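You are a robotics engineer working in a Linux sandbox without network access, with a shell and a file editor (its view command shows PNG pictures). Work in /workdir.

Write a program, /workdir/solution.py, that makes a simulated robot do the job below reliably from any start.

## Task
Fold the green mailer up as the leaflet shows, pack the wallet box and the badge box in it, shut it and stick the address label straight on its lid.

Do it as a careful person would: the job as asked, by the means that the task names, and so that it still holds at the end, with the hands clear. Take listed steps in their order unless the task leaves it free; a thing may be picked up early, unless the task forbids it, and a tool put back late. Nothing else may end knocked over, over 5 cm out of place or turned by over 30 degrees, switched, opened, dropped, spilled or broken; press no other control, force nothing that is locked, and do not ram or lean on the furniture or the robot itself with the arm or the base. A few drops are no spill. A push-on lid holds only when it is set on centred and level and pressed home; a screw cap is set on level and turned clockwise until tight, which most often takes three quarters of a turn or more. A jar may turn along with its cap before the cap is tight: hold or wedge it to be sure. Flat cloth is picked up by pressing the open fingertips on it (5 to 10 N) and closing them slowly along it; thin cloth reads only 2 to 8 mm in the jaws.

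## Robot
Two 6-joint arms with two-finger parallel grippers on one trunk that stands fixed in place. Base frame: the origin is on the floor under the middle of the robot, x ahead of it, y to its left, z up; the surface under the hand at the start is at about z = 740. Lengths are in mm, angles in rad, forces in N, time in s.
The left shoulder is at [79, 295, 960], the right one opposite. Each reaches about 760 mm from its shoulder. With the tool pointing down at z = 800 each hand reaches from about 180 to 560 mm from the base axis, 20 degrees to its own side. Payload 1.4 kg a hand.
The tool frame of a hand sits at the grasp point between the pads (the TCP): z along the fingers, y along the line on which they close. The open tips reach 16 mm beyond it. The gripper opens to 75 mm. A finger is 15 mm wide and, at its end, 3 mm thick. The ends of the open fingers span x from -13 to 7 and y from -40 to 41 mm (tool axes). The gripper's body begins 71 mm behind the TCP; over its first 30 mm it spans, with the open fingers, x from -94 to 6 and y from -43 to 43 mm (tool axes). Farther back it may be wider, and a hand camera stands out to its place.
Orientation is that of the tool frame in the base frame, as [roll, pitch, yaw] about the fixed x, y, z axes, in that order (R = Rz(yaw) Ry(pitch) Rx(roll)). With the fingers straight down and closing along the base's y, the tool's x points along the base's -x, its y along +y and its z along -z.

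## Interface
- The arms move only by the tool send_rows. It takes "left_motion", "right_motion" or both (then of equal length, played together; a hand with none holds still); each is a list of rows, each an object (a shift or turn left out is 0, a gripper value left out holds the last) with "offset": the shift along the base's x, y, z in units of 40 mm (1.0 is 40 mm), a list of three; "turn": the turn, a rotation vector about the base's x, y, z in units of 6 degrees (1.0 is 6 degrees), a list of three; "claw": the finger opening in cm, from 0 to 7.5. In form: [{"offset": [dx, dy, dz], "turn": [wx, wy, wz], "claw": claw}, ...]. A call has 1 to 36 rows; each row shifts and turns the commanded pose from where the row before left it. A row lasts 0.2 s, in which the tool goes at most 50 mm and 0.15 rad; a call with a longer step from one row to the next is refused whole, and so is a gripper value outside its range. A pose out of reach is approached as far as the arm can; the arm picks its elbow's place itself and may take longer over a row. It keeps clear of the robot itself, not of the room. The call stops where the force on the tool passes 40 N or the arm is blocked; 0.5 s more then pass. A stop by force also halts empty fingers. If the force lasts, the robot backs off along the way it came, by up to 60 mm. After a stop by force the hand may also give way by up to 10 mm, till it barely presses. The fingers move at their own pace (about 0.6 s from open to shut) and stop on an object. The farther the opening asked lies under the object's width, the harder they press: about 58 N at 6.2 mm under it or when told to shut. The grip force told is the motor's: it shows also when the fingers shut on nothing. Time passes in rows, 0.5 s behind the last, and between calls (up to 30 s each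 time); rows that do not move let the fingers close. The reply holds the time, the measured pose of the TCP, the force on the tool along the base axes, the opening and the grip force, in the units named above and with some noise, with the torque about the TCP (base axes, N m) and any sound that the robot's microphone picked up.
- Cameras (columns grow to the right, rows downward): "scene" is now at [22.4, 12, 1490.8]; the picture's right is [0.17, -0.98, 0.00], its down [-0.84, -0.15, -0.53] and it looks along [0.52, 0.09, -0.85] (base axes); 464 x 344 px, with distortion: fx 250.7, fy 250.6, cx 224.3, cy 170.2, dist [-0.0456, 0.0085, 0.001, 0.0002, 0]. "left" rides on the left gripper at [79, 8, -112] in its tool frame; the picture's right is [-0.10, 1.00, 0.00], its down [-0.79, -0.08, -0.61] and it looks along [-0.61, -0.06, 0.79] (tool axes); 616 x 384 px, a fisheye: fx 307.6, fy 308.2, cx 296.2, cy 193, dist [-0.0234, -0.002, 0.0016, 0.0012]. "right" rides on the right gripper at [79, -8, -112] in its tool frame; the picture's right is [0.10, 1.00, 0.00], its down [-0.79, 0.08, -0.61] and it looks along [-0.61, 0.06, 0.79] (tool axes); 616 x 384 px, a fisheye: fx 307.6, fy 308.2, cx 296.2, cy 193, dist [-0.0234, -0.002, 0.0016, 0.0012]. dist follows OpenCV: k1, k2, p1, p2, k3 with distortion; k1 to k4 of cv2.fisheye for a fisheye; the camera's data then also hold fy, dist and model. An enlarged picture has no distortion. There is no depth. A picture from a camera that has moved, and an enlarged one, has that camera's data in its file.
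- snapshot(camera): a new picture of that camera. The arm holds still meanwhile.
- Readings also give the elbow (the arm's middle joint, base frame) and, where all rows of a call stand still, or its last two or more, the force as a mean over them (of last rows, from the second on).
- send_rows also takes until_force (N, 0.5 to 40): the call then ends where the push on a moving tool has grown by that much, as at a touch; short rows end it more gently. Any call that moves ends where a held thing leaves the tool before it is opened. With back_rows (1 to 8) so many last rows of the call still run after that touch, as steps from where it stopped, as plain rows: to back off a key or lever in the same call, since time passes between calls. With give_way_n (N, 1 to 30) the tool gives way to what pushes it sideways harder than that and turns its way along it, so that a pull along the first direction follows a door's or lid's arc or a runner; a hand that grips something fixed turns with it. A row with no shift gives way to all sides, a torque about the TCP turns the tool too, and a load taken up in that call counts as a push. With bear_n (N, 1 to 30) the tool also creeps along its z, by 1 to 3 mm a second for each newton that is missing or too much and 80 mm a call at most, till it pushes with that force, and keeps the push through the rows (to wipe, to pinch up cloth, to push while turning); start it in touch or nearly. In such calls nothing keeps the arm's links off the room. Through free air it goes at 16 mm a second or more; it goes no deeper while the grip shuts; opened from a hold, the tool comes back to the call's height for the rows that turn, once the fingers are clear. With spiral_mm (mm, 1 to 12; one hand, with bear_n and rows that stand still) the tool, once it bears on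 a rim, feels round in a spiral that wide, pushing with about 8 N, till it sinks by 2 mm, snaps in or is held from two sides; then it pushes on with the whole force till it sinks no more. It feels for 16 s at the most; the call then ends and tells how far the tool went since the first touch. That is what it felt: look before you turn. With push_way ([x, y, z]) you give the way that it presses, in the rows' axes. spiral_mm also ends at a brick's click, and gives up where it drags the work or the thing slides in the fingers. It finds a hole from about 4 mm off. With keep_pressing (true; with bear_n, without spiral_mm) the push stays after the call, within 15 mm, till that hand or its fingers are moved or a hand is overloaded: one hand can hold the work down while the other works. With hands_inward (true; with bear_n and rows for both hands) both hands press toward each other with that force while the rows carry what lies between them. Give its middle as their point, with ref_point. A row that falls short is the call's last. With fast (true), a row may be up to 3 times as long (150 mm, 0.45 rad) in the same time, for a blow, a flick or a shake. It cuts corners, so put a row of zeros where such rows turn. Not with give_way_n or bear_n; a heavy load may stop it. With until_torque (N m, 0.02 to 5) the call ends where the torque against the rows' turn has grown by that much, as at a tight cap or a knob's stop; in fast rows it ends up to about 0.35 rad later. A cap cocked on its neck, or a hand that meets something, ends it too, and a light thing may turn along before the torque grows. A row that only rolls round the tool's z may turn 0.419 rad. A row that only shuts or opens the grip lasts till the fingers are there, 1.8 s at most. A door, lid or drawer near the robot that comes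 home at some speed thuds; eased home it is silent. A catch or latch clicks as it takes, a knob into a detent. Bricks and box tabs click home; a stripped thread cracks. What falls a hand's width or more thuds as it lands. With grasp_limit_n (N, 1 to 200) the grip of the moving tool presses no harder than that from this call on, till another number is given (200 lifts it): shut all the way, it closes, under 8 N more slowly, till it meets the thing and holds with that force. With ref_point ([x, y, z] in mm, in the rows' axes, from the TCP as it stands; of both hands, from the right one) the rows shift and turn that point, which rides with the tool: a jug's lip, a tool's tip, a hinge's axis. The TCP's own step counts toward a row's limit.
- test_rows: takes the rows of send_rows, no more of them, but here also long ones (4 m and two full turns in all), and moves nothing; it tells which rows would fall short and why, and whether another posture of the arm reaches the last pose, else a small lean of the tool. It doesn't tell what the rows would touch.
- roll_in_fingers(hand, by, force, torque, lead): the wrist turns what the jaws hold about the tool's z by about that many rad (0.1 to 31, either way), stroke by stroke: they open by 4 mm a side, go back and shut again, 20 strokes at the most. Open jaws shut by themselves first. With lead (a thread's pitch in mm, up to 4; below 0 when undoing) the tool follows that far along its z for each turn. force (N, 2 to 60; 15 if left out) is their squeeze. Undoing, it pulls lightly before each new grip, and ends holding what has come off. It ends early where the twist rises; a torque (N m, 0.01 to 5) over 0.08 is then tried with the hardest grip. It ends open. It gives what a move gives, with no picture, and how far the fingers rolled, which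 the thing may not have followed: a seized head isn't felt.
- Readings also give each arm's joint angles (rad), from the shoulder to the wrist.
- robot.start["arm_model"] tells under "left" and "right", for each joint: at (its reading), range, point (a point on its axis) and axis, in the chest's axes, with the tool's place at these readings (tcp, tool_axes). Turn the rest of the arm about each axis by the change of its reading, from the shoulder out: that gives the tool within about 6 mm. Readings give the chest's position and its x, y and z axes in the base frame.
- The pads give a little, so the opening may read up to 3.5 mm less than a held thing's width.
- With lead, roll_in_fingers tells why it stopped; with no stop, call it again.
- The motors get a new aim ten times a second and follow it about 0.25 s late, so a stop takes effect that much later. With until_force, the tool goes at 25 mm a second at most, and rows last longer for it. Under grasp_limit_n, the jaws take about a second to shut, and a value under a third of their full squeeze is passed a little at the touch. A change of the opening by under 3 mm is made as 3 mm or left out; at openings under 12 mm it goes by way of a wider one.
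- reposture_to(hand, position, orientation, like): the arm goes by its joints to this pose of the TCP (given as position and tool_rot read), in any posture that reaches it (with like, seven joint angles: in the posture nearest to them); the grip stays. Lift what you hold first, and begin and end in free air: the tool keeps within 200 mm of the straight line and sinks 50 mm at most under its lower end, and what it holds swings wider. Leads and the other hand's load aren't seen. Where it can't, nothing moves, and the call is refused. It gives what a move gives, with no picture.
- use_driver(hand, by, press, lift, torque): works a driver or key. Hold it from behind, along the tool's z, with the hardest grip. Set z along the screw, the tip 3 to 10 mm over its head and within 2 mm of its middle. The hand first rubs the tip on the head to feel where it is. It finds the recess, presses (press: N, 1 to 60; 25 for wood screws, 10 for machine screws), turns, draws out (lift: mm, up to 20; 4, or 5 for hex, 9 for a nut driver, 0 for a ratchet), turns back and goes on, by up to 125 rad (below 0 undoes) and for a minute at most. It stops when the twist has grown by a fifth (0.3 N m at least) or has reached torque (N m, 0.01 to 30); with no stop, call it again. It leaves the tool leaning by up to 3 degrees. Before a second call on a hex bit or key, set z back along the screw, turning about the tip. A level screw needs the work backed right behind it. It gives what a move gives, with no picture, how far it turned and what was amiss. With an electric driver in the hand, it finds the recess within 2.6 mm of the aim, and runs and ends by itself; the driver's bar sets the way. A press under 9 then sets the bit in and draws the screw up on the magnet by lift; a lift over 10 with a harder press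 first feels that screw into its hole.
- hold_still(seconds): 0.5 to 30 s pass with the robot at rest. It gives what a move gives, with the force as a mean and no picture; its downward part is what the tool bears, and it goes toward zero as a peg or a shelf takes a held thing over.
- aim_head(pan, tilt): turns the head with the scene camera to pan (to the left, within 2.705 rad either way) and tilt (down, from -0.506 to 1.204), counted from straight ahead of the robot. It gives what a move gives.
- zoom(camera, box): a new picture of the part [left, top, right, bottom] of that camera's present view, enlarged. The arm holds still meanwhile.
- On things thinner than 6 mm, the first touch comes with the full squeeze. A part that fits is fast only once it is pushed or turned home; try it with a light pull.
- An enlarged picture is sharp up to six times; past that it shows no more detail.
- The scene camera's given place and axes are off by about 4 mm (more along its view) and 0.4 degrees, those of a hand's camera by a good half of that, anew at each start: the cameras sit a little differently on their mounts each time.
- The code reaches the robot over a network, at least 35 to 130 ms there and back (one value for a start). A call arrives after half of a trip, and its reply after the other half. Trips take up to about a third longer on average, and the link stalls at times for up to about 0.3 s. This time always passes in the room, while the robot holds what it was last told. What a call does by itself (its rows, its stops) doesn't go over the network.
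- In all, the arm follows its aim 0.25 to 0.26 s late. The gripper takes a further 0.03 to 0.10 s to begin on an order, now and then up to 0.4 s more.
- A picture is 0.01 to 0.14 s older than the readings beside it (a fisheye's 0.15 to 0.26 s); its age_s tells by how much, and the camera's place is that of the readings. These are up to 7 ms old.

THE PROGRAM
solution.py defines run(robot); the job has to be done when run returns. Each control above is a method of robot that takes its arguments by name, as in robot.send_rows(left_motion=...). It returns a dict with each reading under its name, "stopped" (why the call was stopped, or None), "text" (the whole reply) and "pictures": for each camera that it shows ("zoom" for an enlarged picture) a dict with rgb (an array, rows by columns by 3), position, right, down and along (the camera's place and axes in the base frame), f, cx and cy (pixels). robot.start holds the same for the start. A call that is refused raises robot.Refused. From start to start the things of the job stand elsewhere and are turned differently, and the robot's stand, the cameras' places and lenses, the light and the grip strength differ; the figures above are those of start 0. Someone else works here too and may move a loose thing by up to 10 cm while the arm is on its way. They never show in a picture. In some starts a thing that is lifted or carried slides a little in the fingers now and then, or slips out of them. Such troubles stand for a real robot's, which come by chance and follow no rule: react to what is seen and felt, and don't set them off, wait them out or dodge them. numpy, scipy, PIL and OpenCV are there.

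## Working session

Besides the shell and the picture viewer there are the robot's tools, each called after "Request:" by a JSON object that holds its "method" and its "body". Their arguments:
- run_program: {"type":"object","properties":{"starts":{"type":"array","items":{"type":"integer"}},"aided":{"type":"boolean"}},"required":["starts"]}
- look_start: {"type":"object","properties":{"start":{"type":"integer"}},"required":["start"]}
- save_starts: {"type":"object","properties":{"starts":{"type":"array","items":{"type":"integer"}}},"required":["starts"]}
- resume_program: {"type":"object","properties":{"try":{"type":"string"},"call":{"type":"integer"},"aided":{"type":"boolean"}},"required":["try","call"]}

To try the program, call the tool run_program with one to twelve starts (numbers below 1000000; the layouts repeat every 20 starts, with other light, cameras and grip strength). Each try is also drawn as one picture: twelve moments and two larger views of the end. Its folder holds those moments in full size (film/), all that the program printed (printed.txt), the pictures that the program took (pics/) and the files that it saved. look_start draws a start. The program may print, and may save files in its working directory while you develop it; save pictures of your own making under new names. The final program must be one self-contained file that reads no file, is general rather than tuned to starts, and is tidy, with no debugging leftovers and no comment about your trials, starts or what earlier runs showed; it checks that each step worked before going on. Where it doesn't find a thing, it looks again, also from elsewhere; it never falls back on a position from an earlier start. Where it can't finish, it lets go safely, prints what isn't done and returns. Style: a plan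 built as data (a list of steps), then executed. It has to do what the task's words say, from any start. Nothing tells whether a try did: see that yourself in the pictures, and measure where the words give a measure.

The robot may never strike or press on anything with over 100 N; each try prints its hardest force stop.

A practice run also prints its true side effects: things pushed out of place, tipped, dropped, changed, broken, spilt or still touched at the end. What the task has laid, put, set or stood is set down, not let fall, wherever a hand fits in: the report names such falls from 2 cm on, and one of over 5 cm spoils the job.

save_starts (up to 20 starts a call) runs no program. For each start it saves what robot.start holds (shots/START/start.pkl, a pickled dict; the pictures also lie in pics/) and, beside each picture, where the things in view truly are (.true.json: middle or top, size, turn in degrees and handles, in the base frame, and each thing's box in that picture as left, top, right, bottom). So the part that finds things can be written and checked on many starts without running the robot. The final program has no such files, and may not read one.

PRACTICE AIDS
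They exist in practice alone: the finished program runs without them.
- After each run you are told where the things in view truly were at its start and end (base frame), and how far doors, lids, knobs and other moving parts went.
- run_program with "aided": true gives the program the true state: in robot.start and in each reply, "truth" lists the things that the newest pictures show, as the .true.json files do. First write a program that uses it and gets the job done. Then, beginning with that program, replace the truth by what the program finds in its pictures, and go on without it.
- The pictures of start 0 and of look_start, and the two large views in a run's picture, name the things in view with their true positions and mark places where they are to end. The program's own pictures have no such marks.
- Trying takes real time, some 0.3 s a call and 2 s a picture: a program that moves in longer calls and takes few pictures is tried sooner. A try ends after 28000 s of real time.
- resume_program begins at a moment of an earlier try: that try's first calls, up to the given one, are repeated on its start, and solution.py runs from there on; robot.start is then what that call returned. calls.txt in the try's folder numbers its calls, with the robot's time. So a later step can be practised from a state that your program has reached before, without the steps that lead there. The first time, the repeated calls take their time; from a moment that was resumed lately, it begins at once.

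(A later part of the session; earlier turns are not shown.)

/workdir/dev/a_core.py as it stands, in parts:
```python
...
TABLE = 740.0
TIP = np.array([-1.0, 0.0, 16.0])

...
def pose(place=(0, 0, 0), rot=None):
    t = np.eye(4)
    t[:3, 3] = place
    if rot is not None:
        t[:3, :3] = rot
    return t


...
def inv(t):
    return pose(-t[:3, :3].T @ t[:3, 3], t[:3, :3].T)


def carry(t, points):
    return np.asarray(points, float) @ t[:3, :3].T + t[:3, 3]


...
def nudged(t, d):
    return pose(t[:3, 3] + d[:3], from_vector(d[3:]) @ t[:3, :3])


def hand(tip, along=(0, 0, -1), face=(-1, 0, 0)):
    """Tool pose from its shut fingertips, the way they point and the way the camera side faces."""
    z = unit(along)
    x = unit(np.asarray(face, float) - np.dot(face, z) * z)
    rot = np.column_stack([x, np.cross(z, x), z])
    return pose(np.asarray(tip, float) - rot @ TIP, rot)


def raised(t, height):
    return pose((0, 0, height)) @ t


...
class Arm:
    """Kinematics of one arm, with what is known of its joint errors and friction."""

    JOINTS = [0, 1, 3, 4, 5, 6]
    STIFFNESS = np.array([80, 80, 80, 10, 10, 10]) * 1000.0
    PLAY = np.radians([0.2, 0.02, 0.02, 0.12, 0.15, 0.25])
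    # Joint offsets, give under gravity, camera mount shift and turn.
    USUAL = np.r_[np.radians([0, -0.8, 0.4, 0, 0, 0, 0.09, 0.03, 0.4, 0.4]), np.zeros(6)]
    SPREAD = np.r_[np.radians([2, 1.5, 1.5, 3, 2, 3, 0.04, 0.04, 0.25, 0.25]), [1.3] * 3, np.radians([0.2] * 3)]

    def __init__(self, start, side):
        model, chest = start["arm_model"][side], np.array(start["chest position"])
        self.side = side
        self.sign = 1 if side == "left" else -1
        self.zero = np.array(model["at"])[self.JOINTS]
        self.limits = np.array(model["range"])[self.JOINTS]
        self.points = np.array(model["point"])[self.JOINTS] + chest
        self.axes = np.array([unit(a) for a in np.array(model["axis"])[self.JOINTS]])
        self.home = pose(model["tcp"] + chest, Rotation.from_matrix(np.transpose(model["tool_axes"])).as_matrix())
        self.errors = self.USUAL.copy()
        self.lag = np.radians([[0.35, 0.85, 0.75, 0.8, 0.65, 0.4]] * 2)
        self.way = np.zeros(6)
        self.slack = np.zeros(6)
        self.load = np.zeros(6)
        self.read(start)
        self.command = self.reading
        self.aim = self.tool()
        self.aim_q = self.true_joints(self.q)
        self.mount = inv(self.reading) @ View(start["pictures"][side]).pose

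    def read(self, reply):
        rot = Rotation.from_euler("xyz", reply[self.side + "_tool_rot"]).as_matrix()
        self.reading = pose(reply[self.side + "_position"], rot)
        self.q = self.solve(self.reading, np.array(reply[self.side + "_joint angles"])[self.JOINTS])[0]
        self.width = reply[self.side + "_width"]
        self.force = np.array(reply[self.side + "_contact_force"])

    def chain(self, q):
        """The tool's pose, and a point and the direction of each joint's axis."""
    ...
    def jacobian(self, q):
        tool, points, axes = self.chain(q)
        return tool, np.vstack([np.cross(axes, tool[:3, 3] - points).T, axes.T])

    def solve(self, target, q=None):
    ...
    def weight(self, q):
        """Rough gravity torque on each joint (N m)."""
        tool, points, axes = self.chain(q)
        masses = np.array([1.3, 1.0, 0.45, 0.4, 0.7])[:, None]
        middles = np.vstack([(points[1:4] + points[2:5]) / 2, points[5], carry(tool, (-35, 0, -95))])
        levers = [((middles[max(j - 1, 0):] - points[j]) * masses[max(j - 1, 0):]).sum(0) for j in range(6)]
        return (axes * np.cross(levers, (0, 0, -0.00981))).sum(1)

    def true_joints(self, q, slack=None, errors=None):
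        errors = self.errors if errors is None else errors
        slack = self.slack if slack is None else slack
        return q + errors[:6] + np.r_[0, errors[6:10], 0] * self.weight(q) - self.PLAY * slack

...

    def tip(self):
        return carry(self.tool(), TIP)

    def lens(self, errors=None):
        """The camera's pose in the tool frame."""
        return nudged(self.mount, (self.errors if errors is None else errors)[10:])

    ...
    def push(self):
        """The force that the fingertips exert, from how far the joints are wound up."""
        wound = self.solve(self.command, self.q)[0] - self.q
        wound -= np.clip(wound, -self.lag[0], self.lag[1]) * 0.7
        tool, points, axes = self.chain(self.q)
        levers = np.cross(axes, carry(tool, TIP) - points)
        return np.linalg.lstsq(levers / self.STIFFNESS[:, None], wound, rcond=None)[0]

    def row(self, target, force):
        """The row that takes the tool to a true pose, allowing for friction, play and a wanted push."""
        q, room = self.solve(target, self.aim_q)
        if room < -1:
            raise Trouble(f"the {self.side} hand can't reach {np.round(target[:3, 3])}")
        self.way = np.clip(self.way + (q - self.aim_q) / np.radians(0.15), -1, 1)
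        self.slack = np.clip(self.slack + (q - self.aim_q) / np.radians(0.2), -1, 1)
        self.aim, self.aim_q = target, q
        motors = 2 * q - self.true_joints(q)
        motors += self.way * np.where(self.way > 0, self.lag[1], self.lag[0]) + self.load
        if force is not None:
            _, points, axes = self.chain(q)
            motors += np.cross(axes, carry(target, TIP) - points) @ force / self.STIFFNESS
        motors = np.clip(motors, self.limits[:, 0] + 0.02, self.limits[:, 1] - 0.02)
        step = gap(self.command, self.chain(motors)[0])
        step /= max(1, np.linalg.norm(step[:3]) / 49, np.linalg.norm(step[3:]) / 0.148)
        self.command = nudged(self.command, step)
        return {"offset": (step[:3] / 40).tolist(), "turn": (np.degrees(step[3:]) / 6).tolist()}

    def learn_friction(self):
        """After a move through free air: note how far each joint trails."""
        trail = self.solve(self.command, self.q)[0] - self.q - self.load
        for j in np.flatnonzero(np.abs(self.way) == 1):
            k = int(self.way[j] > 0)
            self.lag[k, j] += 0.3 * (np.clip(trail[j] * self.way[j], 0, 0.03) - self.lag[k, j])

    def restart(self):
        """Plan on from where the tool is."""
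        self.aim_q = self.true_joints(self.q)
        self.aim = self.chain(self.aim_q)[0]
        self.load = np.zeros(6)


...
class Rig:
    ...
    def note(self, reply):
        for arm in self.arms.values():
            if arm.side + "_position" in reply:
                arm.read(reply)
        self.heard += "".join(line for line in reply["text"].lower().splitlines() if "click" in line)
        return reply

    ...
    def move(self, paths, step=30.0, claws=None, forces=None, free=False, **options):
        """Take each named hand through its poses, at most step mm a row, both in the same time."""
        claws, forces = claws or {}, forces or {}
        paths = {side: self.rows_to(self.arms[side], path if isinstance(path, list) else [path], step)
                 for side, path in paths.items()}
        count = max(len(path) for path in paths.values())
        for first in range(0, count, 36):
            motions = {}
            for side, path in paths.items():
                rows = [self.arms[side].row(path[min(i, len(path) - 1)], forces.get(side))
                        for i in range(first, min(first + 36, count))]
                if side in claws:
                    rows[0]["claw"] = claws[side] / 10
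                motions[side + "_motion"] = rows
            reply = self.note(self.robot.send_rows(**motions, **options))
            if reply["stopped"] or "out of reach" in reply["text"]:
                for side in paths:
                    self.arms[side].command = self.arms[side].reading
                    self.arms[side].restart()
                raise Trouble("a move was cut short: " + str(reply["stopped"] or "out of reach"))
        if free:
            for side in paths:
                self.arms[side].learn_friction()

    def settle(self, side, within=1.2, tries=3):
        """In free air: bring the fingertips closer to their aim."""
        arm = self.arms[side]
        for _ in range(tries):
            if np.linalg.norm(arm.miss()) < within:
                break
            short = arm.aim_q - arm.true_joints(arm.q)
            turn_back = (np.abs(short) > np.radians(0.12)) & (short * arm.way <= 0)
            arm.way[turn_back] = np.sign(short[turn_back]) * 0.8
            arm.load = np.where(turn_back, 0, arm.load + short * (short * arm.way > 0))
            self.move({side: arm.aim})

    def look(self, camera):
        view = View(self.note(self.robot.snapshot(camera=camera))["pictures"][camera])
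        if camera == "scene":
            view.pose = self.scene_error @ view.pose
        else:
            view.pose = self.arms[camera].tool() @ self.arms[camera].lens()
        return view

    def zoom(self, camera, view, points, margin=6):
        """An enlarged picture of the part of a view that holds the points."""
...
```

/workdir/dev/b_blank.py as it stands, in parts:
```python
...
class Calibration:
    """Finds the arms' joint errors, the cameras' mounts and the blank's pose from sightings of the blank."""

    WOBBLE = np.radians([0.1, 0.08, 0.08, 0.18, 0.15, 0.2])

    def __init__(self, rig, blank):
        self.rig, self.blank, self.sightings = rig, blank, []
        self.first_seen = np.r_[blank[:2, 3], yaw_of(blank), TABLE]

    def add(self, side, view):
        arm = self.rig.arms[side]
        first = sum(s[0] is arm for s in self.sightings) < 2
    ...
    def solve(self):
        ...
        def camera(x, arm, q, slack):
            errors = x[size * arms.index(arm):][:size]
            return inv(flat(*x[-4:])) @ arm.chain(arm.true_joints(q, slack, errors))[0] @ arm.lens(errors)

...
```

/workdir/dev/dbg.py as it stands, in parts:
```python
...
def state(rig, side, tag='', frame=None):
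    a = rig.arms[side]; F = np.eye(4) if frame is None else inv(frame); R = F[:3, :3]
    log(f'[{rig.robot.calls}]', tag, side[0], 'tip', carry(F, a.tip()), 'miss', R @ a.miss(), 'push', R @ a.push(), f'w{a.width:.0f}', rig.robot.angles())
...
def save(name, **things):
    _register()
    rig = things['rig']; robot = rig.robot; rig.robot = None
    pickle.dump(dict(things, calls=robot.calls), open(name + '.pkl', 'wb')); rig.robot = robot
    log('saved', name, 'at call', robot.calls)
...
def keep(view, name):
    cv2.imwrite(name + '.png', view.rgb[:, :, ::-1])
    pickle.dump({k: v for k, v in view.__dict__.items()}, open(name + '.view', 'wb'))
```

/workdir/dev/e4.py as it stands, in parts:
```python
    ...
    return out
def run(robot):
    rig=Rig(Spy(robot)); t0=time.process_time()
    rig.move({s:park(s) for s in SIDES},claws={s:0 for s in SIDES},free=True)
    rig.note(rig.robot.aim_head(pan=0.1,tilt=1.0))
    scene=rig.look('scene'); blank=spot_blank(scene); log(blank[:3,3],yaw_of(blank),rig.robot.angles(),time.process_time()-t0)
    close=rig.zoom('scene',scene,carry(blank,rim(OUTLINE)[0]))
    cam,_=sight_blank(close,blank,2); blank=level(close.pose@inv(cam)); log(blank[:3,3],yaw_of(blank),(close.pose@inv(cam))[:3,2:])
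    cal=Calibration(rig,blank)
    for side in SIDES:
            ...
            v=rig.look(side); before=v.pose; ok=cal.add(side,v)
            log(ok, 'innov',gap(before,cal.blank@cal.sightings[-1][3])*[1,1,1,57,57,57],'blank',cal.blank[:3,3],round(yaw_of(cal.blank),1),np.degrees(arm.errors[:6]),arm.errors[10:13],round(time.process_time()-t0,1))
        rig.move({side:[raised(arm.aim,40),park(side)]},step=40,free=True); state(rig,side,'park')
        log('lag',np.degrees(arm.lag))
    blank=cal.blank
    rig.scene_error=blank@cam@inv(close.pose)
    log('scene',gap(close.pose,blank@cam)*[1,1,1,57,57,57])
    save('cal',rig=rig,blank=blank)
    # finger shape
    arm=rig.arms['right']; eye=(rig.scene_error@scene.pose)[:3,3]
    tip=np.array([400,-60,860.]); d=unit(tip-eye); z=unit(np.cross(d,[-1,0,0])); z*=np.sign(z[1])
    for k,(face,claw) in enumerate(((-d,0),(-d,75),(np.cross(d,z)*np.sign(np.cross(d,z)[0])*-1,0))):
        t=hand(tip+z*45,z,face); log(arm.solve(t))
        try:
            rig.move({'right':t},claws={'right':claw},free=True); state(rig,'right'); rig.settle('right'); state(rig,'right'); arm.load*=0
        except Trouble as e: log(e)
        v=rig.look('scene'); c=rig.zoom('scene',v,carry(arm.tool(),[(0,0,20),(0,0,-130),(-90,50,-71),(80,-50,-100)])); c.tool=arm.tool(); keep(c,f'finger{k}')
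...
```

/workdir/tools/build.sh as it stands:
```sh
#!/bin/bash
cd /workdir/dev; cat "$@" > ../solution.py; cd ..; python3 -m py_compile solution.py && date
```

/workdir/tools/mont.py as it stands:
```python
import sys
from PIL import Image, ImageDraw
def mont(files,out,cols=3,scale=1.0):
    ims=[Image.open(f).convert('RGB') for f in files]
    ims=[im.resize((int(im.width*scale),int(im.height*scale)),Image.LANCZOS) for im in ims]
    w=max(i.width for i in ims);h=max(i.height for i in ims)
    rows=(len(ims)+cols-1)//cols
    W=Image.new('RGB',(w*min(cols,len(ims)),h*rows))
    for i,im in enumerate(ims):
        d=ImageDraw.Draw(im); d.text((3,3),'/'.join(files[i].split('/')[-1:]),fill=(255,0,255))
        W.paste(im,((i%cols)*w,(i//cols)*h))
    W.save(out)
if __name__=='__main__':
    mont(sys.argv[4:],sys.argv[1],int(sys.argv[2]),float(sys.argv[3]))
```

View /tmp/m.png

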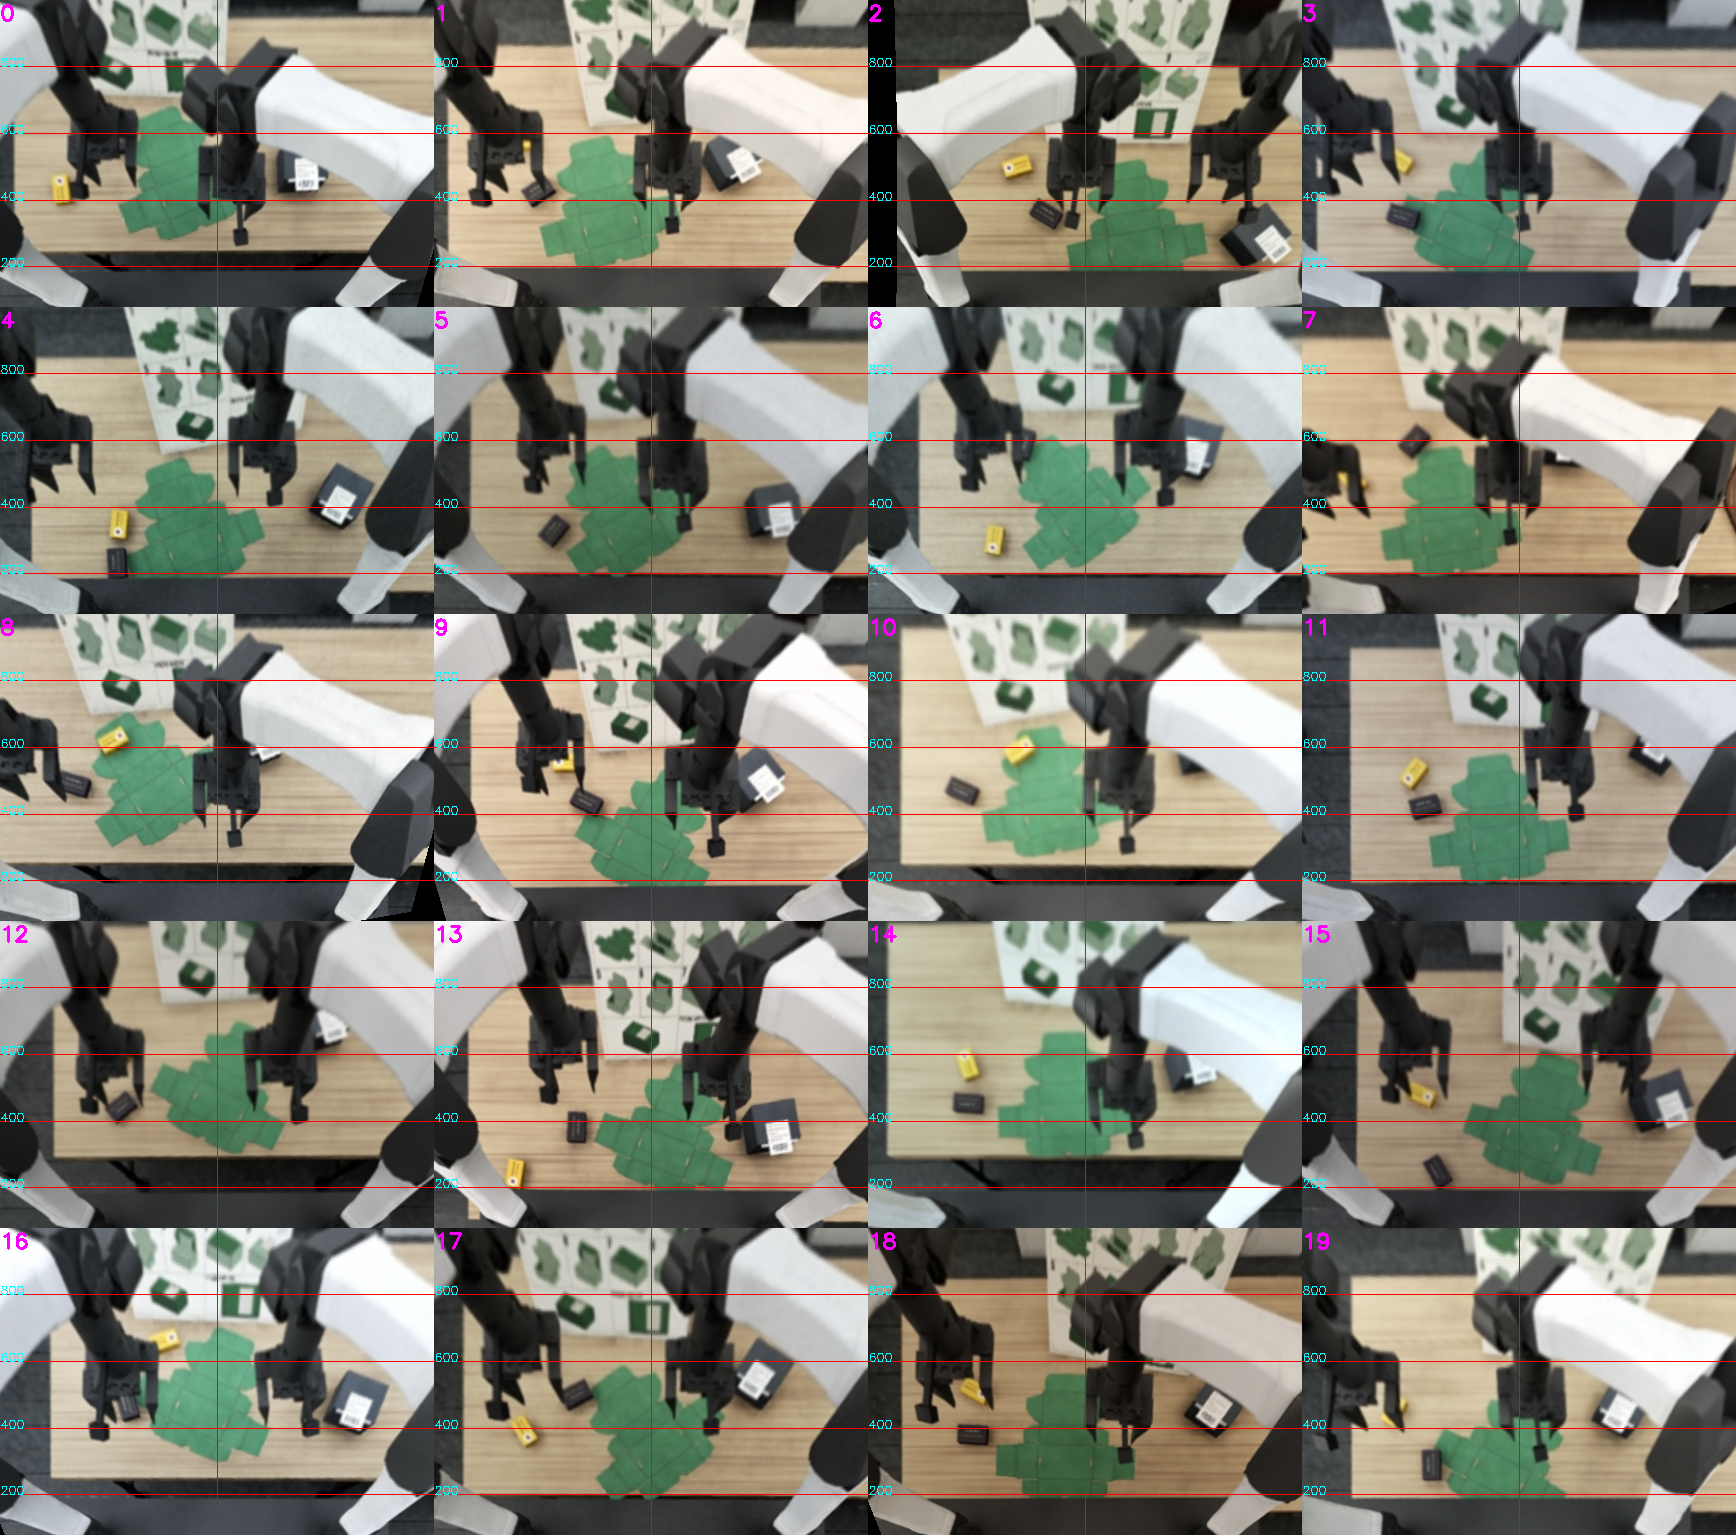

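```bash
cd /workdir; python3 - <<'E'
s=open('dev/a_core.py').read()
s=s.replace("TIP = np.array([-1.0, 0.0, 16.0])","TIP = np.array([1.5, 0.0, 16.0])")
a=s.index("    PLAY = np.radians"); b=s.index("    def __init__(self, start, side)")
s=s[:a]+'''    PLAY = np.radians([0.23, 0.13, 0.14, 0.15, 0.16, 0.27])
    DROOP = np.radians([0, 0, 0, 0.28, 0.12, 0.08])
    # The errors: joint offsets (6), the foot's shift and turn (6), the camera mount's (6), the amount of play.
    USUAL = np.r_[np.zeros(18), 1.0]
    SPREAD = np.r_[np.radians([0.8, 0.8, 0.8, 2.5, 1.5, 3]), 4, 4, 2.5, np.radians([0.45, 0.45, 0.01]),
                   [1.0] * 3, np.radians([0.15] * 3), 0.35]

'''+s[b:]
s=s.replace("""        self.slack = np.zeros(6)
        self.load = np.zeros(6)
        self.read(start)
        self.command = self.reading
        self.aim = self.tool()
        self.aim_q = self.true_joints(self.q)
""","""        self.command = None
        self.read(start)
        self.restart()
""")
s=s.replace("""        self.width = reply[""","""        self.command = self.reading if self.command is None else self.command
        self.wound = self.solve(self.command, self.q)[0] - self.q
        self.slack = np.tanh(self.wound / (0.6 * self.lag.mean(0)))
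        self.width = reply[""")
a=s.index("    def true_joints"); b=s.index("    def tip(self)")
s=s[:a]+'''    def true_joints(self, q, slack, errors):
        return q + errors[:6] + self.DROOP * np.tanh(self.weight(q) / 0.1) - errors[18] * self.PLAY * slack

    def foot(self, errors):
        """The motion from where the arm is said to be mounted to where it is."""
        return nudged(pose(self.points[0]), errors[6:12]) @ pose(-self.points[0])

    def true_tool(self, q, slack, errors):
        return self.foot(errors) @ self.chain(self.true_joints(q, slack, errors))[0]

    def tool(self):
        """Where the tool truly is."""
        return self.true_tool(self.q, self.slack, self.errors)

'''+s[b:]
s=s.replace("(self.errors if errors is None else errors)[10:])","(self.errors if errors is None else errors)[12:18])")
s=s.replace("""        wound = self.solve(self.command, self.q)[0] - self.q
        wound -= np.clip(wound, -self.lag[0], self.lag[1]) * 0.7
""","""        wound = self.wound - np.clip(self.wound, -self.lag[0], self.lag[1]) * 0.9
""")
s=s.replace("q, room = self.solve(target, self.aim_q)","q, room = self.solve(inv(self.foot(self.errors)) @ target, self.aim_q)")
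s=s.replace("""        self.slack = np.clip(self.slack + (q - self.aim_q) / np.radians(0.2), -1, 1)
""","")
s=s.replace("""        motors = 2 * q - self.true_joints(q)
        motors += self.way * np.where(self.way > 0, self.lag[1], self.lag[0]) + self.load
        if force is not None:
            _, points, axes = self.chain(q)
            motors += np.cross(axes, carry(target, TIP) - points) @ force / self.STIFFNESS
""","""        wind = self.way * np.where(self.way > 0, self.lag[1], self.lag[0]) + self.load
        if force is not None:
            tool, points, axes = self.chain(q)
            wind += np.cross(axes, carry(tool, TIP) - points) @ force / self.STIFFNESS
        motors = 2 * q - self.true_joints(q, np.tanh(wind / (0.6 * self.lag.mean(0))), self.errors) + wind
""")
s=s.replace("trail = self.solve(self.command, self.q)[0] - self.q - self.load","trail = self.wound - self.load")
s=s.replace("""        self.aim_q = self.true_joints(self.q)
        self.aim = self.chain(self.aim_q)[0]
""","""        self.aim_q = self.true_joints(self.q, self.slack, self.errors)
        self.aim = self.tool()
""")
s=s.replace("short = arm.aim_q - arm.true_joints(arm.q)","short = arm.aim_q - arm.true_joints(arm.q, arm.slack, arm.errors)")
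s=s.replace('''                for first in''','''                for first in''')
s=s.replace('''        count = max(len(path) for path in paths.values())
''','''        count = max(len(path) for path in paths.values())
        if free:
            for side in paths:
                self.arms[side].load = np.zeros(6)
''')
s=s.replace('''                rows = [self.arms[side].row(path[min(i, len(path) - 1)], forces.get(side))
''','''                force = forces.get(side, np.zeros(3))
                rows = [self.arms[side].row(path[min(i, len(path) - 1)], force)
''').replace('''        if force is not None:
            tool, points, axes = self.chain(q)
            wind += np.cross(axes, carry(tool, TIP) - points) @ force / self.STIFFNESS
''','''        tool, points, axes = self.chain(q)
        wind += np.cross(axes, carry(tool, TIP) - points) @ force / self.STIFFNESS
''')
open('dev/a_core.py','w').write(s)
s=open('dev/b_blank.py').read()
s=s.replace("arm.chain(arm.true_joints(q, slack, errors))[0]","arm.true_tool(q, slack, errors)").replace("WOBBLE = np.radians([0.1, 0.08, 0.08, 0.18, 0.15, 0.2])","WOBBLE = np.radians([0.1, 0.1, 0.05, 0.18, 0.13, 0.18])")
open('dev/b_blank.py','w').write(s)
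s=open('dev/e4.py').read()
s=s[:s.index("    # finger shape")].replace("def run(robot):","def calibrate(robot):")+"    return rig,blank\n"
open('dev/cal_dev.py','w').write(s)
E
cat > dev/e5.py <<'E'
def run(robot):
    rig,M=calibrate(robot); R=M[:3,:3]
    L,Rt=rig.arms['left'],rig.arms['right']
    def H(tip,along=(0,0,-1),face=(0,-1,0)): return M@hand(tip,along,face)
    def pic(name,P=((-100,-120,0),(100,60,60))):
        keep(rig.zoom('scene',scene,carry(M,P)),name)
    scene=rig.look('scene')
    hold=H((-45,15,3),(0.35,0,-1),(-1,-0.3,0))
    rig.move({'left':[raised(hold,60),raised(hold,8)]},free=True); state(rig,'left','above',M)
    rig.move({'left':hold},step=4,forces={'left':np.array([0,0,-3.])}); state(rig,'left','touch',M)
    rig.move({'left':hold},step=4,forces={'left':np.array([0,0,-12.])}); state(rig,'left','hold',M)
    th=np.radians(22)
    al=(0,np.sin(th),-np.cos(th)); fc=(1,0,0)
    rig.move({'right':[H((45,-122,80),al,fc),H((45,-120,10),al,fc)]},free=True); state(rig,'right','pre',M)
    rig.move({'right':H((45,-118,1.5),al,fc)},step=4,free=True); state(rig,'right','down',M)
    rig.settle('right'); state(rig,'right','settled',M); pic('a0'); rig.look('right')
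    save('edge',rig=rig,M=M,scene=scene)
    rig.move({'right':H((45,-112,1.5),al,fc)},step=3); state(rig,'right','in',M)
    rig.move({'right':H((45,-112,1.5),al,fc)},step=3,forces={'right':R@[0,3,0]}); state(rig,'right','push',M)
    for a in (5,10,20,30,45,60,75,90):
        t=np.radians(a); r=60.5-min(a,45)/45*10
        rig.move({'right':H((45,-51.5-r*np.cos(t),1.5+r*np.sin(t)),al,fc)},step=3,forces={'right':R@[0,3*max(0,1-a/45),0]}); state(rig,'right',f'a{a}',M)
        if a in (20,60,90): pic(f'a{a}')
    rig.move({'right':H((45,-100,50),al,fc)},step=8); state(rig,'right','back',M); pic('b')
    for a in (105,120,135):
        t=np.radians(a); r=48
        rig.move({'right':[H((45,-60,48),al,fc),H((45,-51.5-r*np.cos(t),1.5+r*np.sin(t)),al,fc)]},step=6); state(rig,'right',f'a{a}',M)
        rig.move({'right':[H((45,-60,48),al,fc),H((45,-100,50),al,fc)]},step=8); state(rig,'right','back',M)
    pic('c')
    rig.note(rig.robot.hold_still(seconds=20)); state(rig,'right','later',M); state(rig,'left','',M)
E
tools/build.sh a_core.py b_blank.py dbg.py cal_dev.py e5.py
```

```text
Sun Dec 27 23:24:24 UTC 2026
```

Request:
{"method": "run_program", "body": {"starts": [14], "aided": true}}

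```text
start 14: the program crashed; ended at 85 s after 59 calls; force stops 0; side effects: order box is still touched; picture: runs/009_start14/film.png
truly, at the start (base frame, mm): green mailer middle [406.0, 57.0, 741.0], turned -88.0 degrees; wallet box middle [450.0, 349.0, 749.0], turned -94.0 degrees; green mailer inside top [410.0, 58.0, 743.0], turned -88.0 degrees; badge box middle [563.0, 351.0, 748.0], turned -160.0 degrees; address label middle [511.0, -311.0, 815.0], turned -75.0 degrees; green mailer right front ear middle [331.0, -48.0, 741.0], turned to -0.0 degrees (shut 90.0, open 0.0); green mailer front wall middle [326.0, 54.0, 741.0], turned to 0.0 degrees (shut 90.0, open 0.0); green mailer right outer wall middle [410.0, -56.0, 741.0], turned to -0.0 degrees (shut 90.0, open 0.0); green mailer right wall top middle [412.0, -88.0, 741.0], turned to -0.0 degrees (shut 90.0, open 0.0); green mailer right inner wall middle [413.0, -120.0, 741.0], turned to -0.0 degrees (shut 90.0, open 0.0); green mailer right back ear middle [490.0, -42.0, 741.0], turned to 0.0 degrees (shut 90.0, open 0.0); green mailer left front ear middle [323.0, 157.0, 741.0], turned to -0.0 degrees (shut 90.0, open 0.0); green mailer back wall middle [487.0, 60.0, 741.0], turned to -0.0 degrees (shut 90.0, open 0.0); green mailer left outer wall middle [402.0, 170.0, 741.0], turned to -0.0 degrees (shut 90.0, open 0.0); green mailer left wall top middle [401.0, 203.0, 741.0], turned to -0.0 degrees (shut 90.0, open 0.0); green mailer right lid wing middle [570.0, -30.0, 741.0], turned to 0.0 degrees (shut 90.0, open 0.0)
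truly, at the end (base frame, mm): green mailer middle [406.0, 57.0, 741.0], turned -88.0 degrees; wallet box middle [450.0, 349.0, 749.0], turned -94.0 degrees; green mailer inside top [410.0, 57.0, 743.0], turned -88.0 degrees; badge box middle [563.0, 351.0, 748.0], turned -160.0 degrees; address label middle [511.0, -311.0, 815.0], turned -75.0 degrees; green mailer left outer wall middle [402.0, 170.0, 741.0], turned to 0.0 degrees (shut 90.0, open 0.0); green mailer front wall middle [326.0, 54.0, 741.0], turned to 0.0 degrees (shut 90.0, open 0.0); green mailer back wall middle [487.0, 60.0, 741.0], turned to 0.0 degrees (shut 90.0, open 0.0); green mailer left back ear middle [482.0, 163.0, 741.0], turned to 0.0 degrees (shut 90.0, open 0.0); green mailer right front ear middle [331.0, -48.0, 742.0], turned to 0.0 degrees (shut 90.0, open 0.0); green mailer right outer wall middle [411.0, -56.0, 741.0], turned to -0.0 degrees (shut 90.0, open 0.0); green mailer left wall top middle [401.0, 203.0, 741.0], turned to -0.0 degrees (shut 90.0, open 0.0); green mailer left front ear middle [323.0, 157.0, 741.0], turned to 0.0 degrees (shut 90.0, open 0.0); green mailer right wall top middle [412.0, -88.0, 741.0], turned to -0.0 degrees (shut 90.0, open 0.0); green mailer left inner wall middle [400.0, 235.0, 741.0], turned to -0.0 degrees (shut 90.0, open 0.0); green mailer right back ear middle [490.0, -42.0, 742.0], turned to 0.0 degrees (shut 90.0, open 0.0)
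truly, parts that move: green mailer right front ear turns from 90 (shut) to 0 (open) degrees: -0 at the start, -0 to -0 on the way, 0 at the end; green mailer front wall turns from 90 (shut) to 0 (open) degrees: 0 at the start, 0 to 0 on the way, 0 at the end; green mailer right outer wall turns from 90 (shut) to 0 (open) degrees: -0 at the start, -0 to -0 on the way, -0 at the end; green mailer right wall top turns from 90 (shut) to 0 (open) degrees: -0 at the start, -0 to -0 on the way, -0 at the end; green mailer right inner wall turns from 90 (shut) to 0 (open) degrees: -0 at the start, -0 to -0 on the way, -0 at the end; green mailer right back ear turns from 90 (shut) to 0 (open) degrees: 0 at the start, 0 to 0 on the way, 0 at the end; green mailer left front ear turns from 90 (shut) to 0 (open) degrees: -0 at the start, -0 to -0 on the way, 0 at the end; green mailer back wall turns from 90 (shut) to 0 (open) degrees: -0 at the start, -0 to -0 on the way, 0 at the end
Traceback (most recent call last):
  File "solution.py", line 653, in run
    rig.move({'right':[H((45,-60,48),al,fc),H((45,-51.5-r*np.cos(t),1.5+r*np.sin(t)),al,fc)]},step=6); state(rig,'right',f'a{a}',M)
    ~~~~~~~~^^^^^^^^^^^^^^^^^^^^^^^^^^^^^^^^^^^^^^^^^^^^^^^^^^^^^^^^^^^^^^^^^^^^^^^^^^^^^^^^^^^^^^^^^
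  File "solution.py", line 340, in move
    raise Trouble("a move was cut short: " + str(reply["stopped"] or "out of reach"))
sol.Trouble: a move was cut short: out of reach
```

```bash
cd /workdir; R=runs/009_start14; grep -v tour $R/log.txt | cut -c1-170; tail -5 $R/printed.txt;  python3 tools/mont.py /tmp/m.png 3 1 $R/[abc]*.png
```

```text
[404.  54. 740.] -87.0  M=[406.0, 57.0, 741.0] -88.0 t0 0.175189288
[403.5  52.3 740. ] -88.01992408679698 [[ -0.  403.5]
 [  0.   52.3]
 [  1.  739.9]]
True innov [-2.4 -5.5 -6.7 -1.4 -2.   0.3] blank [407.6  51.4 740. ] -88.0 [ 0.4 -0.   0.2 -2.6 -0.   0.8] [-0.  -0.   0.3] 0.5
True innov [-0.  -2.   0.2 -0.5  0.1 -0.1] blank [408.   52.2 740. ] -88.1 [ 0.4 -0.1  0.3 -2.5 -0.2  0.7] [-0.  -0.  -0.3] 0.9
True innov [-0.3  0.1 -0.2 -0.   0.2 -0.2] blank [408.7  52.5 740. ] -88.1 [ 0.3 -0.   0.2 -2.5 -0.2  0.5] [-0.  -0.  -0.3] 1.0
True innov [ 0.7 -0.3  2.1  0.5  0.6 -0.5] blank [409.   52.9 740. ] -88.2 [ 0.1  0.2 -0.4 -2.  -0.5  0.2] [-0.  -0.  -0.2] 1.1
True innov [-1.9  0.3 -0.7 -0.4 -0.5 -0.3] blank [410.1  53.6 740. ] -88.2 [-0.1  0.5 -0.7 -2.  -0.4 -0.2] [-0.   0.   0.1] 1.3
True innov [ 0.1 -0.5  0.3  0.   0.1  0. ] blank [409.9  53.6 740. ] -88.2 [-0.1  0.4 -0.6 -2.  -0.4 -0.1] [-0.   0.   0.1] 1.5
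True innov [-1.3  0.6 -0.1 -0.1 -0.2 -0.2] blank [409.8  53.8 740. ] -88.2 [-0.1  0.4 -0.2 -2.3 -0.4 -0.2] [-0.   0.   0.1] 1.7
[19] park l tip [289.3 409.4 946.7] miss [0.7 0.6 3.3] push [ 0.1 -0.   1.8] w0  M=[406.0, 57.0, 741.0] -88.0 t0
lag [[0.2 0.8 0.6 0.8 0.6 0.4]
 [0.2 0.7 0.5 0.8 0.7 0.4]]
True innov [ 16.1 -15.    1.2  -1.1   2.2   3.7] blank [406.4  53.7 740. ] -88.3 [-1.1  0.4 -0.   1.8 -0.7 -4.8] [ 0.  -0.  -0.3] 2.2
True innov [-1.4 -2.  -0.3 -0.5  0.5 -0.2] blank [406.1  54.  740. ] -88.4 [-1.1  0.5 -0.1  2.1 -0.6 -4.6] [ 0.  -0.  -0.5] 2.6
True innov [-1.4 -1.4 -0.2 -0.6  0.3  0.2] blank [406.5  53.5 740. ] -88.3 [-1.2  0.5  0.1  2.1 -0.7 -4.9] [ 0.  -0.  -0.2] 2.9
True innov [-1.2  0.2  0.8  0.1 -0.   0.1] blank [406.7  53.4 740. ] -88.3 [-1.2  0.5 -0.   2.2 -0.7 -5. ] [ 0. -0.  0.] 3.2
True innov [-0.5 -1.  -0.2 -0.1  0.3  0. ] blank [406.4  53.5 740. ] -88.3 [-1.2  0.5  0.1  2.2 -0.8 -4.9] [ 0.  -0.   0.1] 3.5
[30] park r tip [ 288.5 -409.1  949.3] miss [ 1.5 -0.9  0.7] push [ 0.  -0.   0.4] w0  M=[406.0, 57.0, 741.0] -88.0 t0
lag [[0.4 1.1 0.9 0.9 0.5 0.4]
 [0.3 1.  0.8 0.7 0.5 0.4]]
scene [ 3.4 -0.1  0.3  0.2  0.1 -0.3]
saved cal at call 30
[32] above l tip [-41.9  15.5  13.7] miss [-3.1 -0.5 -2.7] push [ 0.3  0.1 -1.2] w0  M=[406.0, 57.0, 741.0] -88.0 t0
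[33] touch l tip [-43.1   9.5   3.6] miss [-1.9  5.5 -0.6] push [ 0.6  0.2 -4.1] w0  M=[406.0, 57.0, 741.0] -88.0 t0
[34] hold l tip [-44.8   9.5   2.9] miss [-0.2  5.5  0.1] push [  0.9  -0.5 -12.7] w0  M=[406.0, 57.0, 741.0] -88.0 t0
[35] pre r tip [  47.8 -123.7    6.8] miss [-2.8  3.7  3.2] push [ 0.1  0.5 -0.8] w0  M=[406.0, 57.0, 741.0] -88.0 t0
[36] down r tip [  51.2 -120.8   -2. ] miss [-6.2  2.8  3.5] push [ 0.   0.2 -0.4] w0  M=[406.0, 57.0, 741.0] -88.0 t0
[39] settled r tip [  47.7 -121.4    0.7] miss [-2.7  3.4  0.8] push [-0.1 -0.2  0.7] w0  M=[406.0, 57.0, 741.0] -88.0 t0
saved edge at call 41
[42] in r tip [  44.  -112.     4.6] miss [ 1.   0.  -3.1] push [ 0.1  0.3 -0.4] w0  M=[406.0, 57.0, 741.0] -88.0 t0
[43] push r tip [  42.8 -100.4    9.3] miss [  2.2 -11.6  -7.8] push [-0.   0.4 -0.4] w0  M=[406.0, 57.0, 741.0] -88.0 t0
[44] a5 r tip [ 43.1 -99.4  12.6] miss [  1.9 -11.2  -5.9] push [-0.  -0.4  0.9] w0  M=[406.0, 57.0, 741.0] -88.0 t0
[45] a10 r tip [ 42.1 -96.8  20.1] miss [  2.9 -12.   -8.5] push [-0.1 -0.3  0.6] w0  M=[406.0, 57.0, 741.0] -88.0 t0
[46] a20 r tip [ 44.2 -95.   26.7] miss [ 0.8 -9.2 -6. ] push [ 0.1 -0.4  0.5] w0  M=[406.0, 57.0, 741.0] -88.0 t0
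[48] a30 r tip [ 45.5 -93.1  33.1] miss [-0.5 -5.  -4.7] push [-0.2 -0.4  0.3] w0  M=[406.0, 57.0, 741.0] -88.0 t0
[49] a45 r tip [ 47.6 -88.1  38. ] miss [-2.6  0.9 -0.8] push [ 0.  -0.4  0.7] w0  M=[406.0, 57.0, 741.0] -88.0 t0
[50] a60 r tip [ 46.8 -76.8  46.6] miss [-1.8  0.1 -1.4] push [ 0.1 -0.4  0.5] w0  M=[406.0, 57.0, 741.0] -88.0 t0
[52] a75 r tip [ 46.5 -67.   51.6] miss [-1.5  2.4 -1.3] push [ 0.   0.1 -0.2] w0  M=[406.0, 57.0, 741.0] -88.0 t0
[53] a90 r tip [ 48.2 -54.   53.2] miss [-3.2  2.5 -1.2] push [ 0.   0.  -0.1] w0  M=[406.0, 57.0, 741.0] -88.0 t0
[55] back r tip [  46.6 -104.2   48.8] miss [-1.6  4.2  1.2] push [-0.2 -0.5  1.3] w0  M=[406.0, 57.0, 741.0] -88.0 t0
[57] a105 r tip [ 43.8 -40.3  50.8] miss [ 1.2  1.2 -2.9] push [-0.   0.2 -0.6] w0  M=[406.0, 57.0, 741.0] -88.0 t0
[58] back r tip [  46.3 -103.8   49.8] miss [-1.3  3.8  0.2] push [-0.1 -0.3  0.7] w0  M=[406.0, 57.0, 741.0] -88.0 t0
   ! 59 ['right hand out of reach, approached as far as the arm can: row 13 (row 13: the arm would meet the other arm; short by 3.0 mm and 0.0 rad)']
    rig.move({'right':[H((45,-60,48),al,fc),H((45,-51.5-r*np.cos(t),1.5+r*np.sin(t)),al,fc)]},step=6); state(rig,'right',f'a{a}',M)
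    ~~~~~~~~^^^^^^^^^^^^^^^^^^^^^^^^^^^^^^^^^^^^^^^^^^^^^^^^^^^^^^^^^^^^^^^^^^^^^^^^^^^^^^^^^^^^^^^^^
  File "solution.py", line 340, in move
    raise Trouble("a move was cut short: " + str(reply["stopped"] or "out of reach"))
sol.Trouble: a move was cut short: out of reach
```

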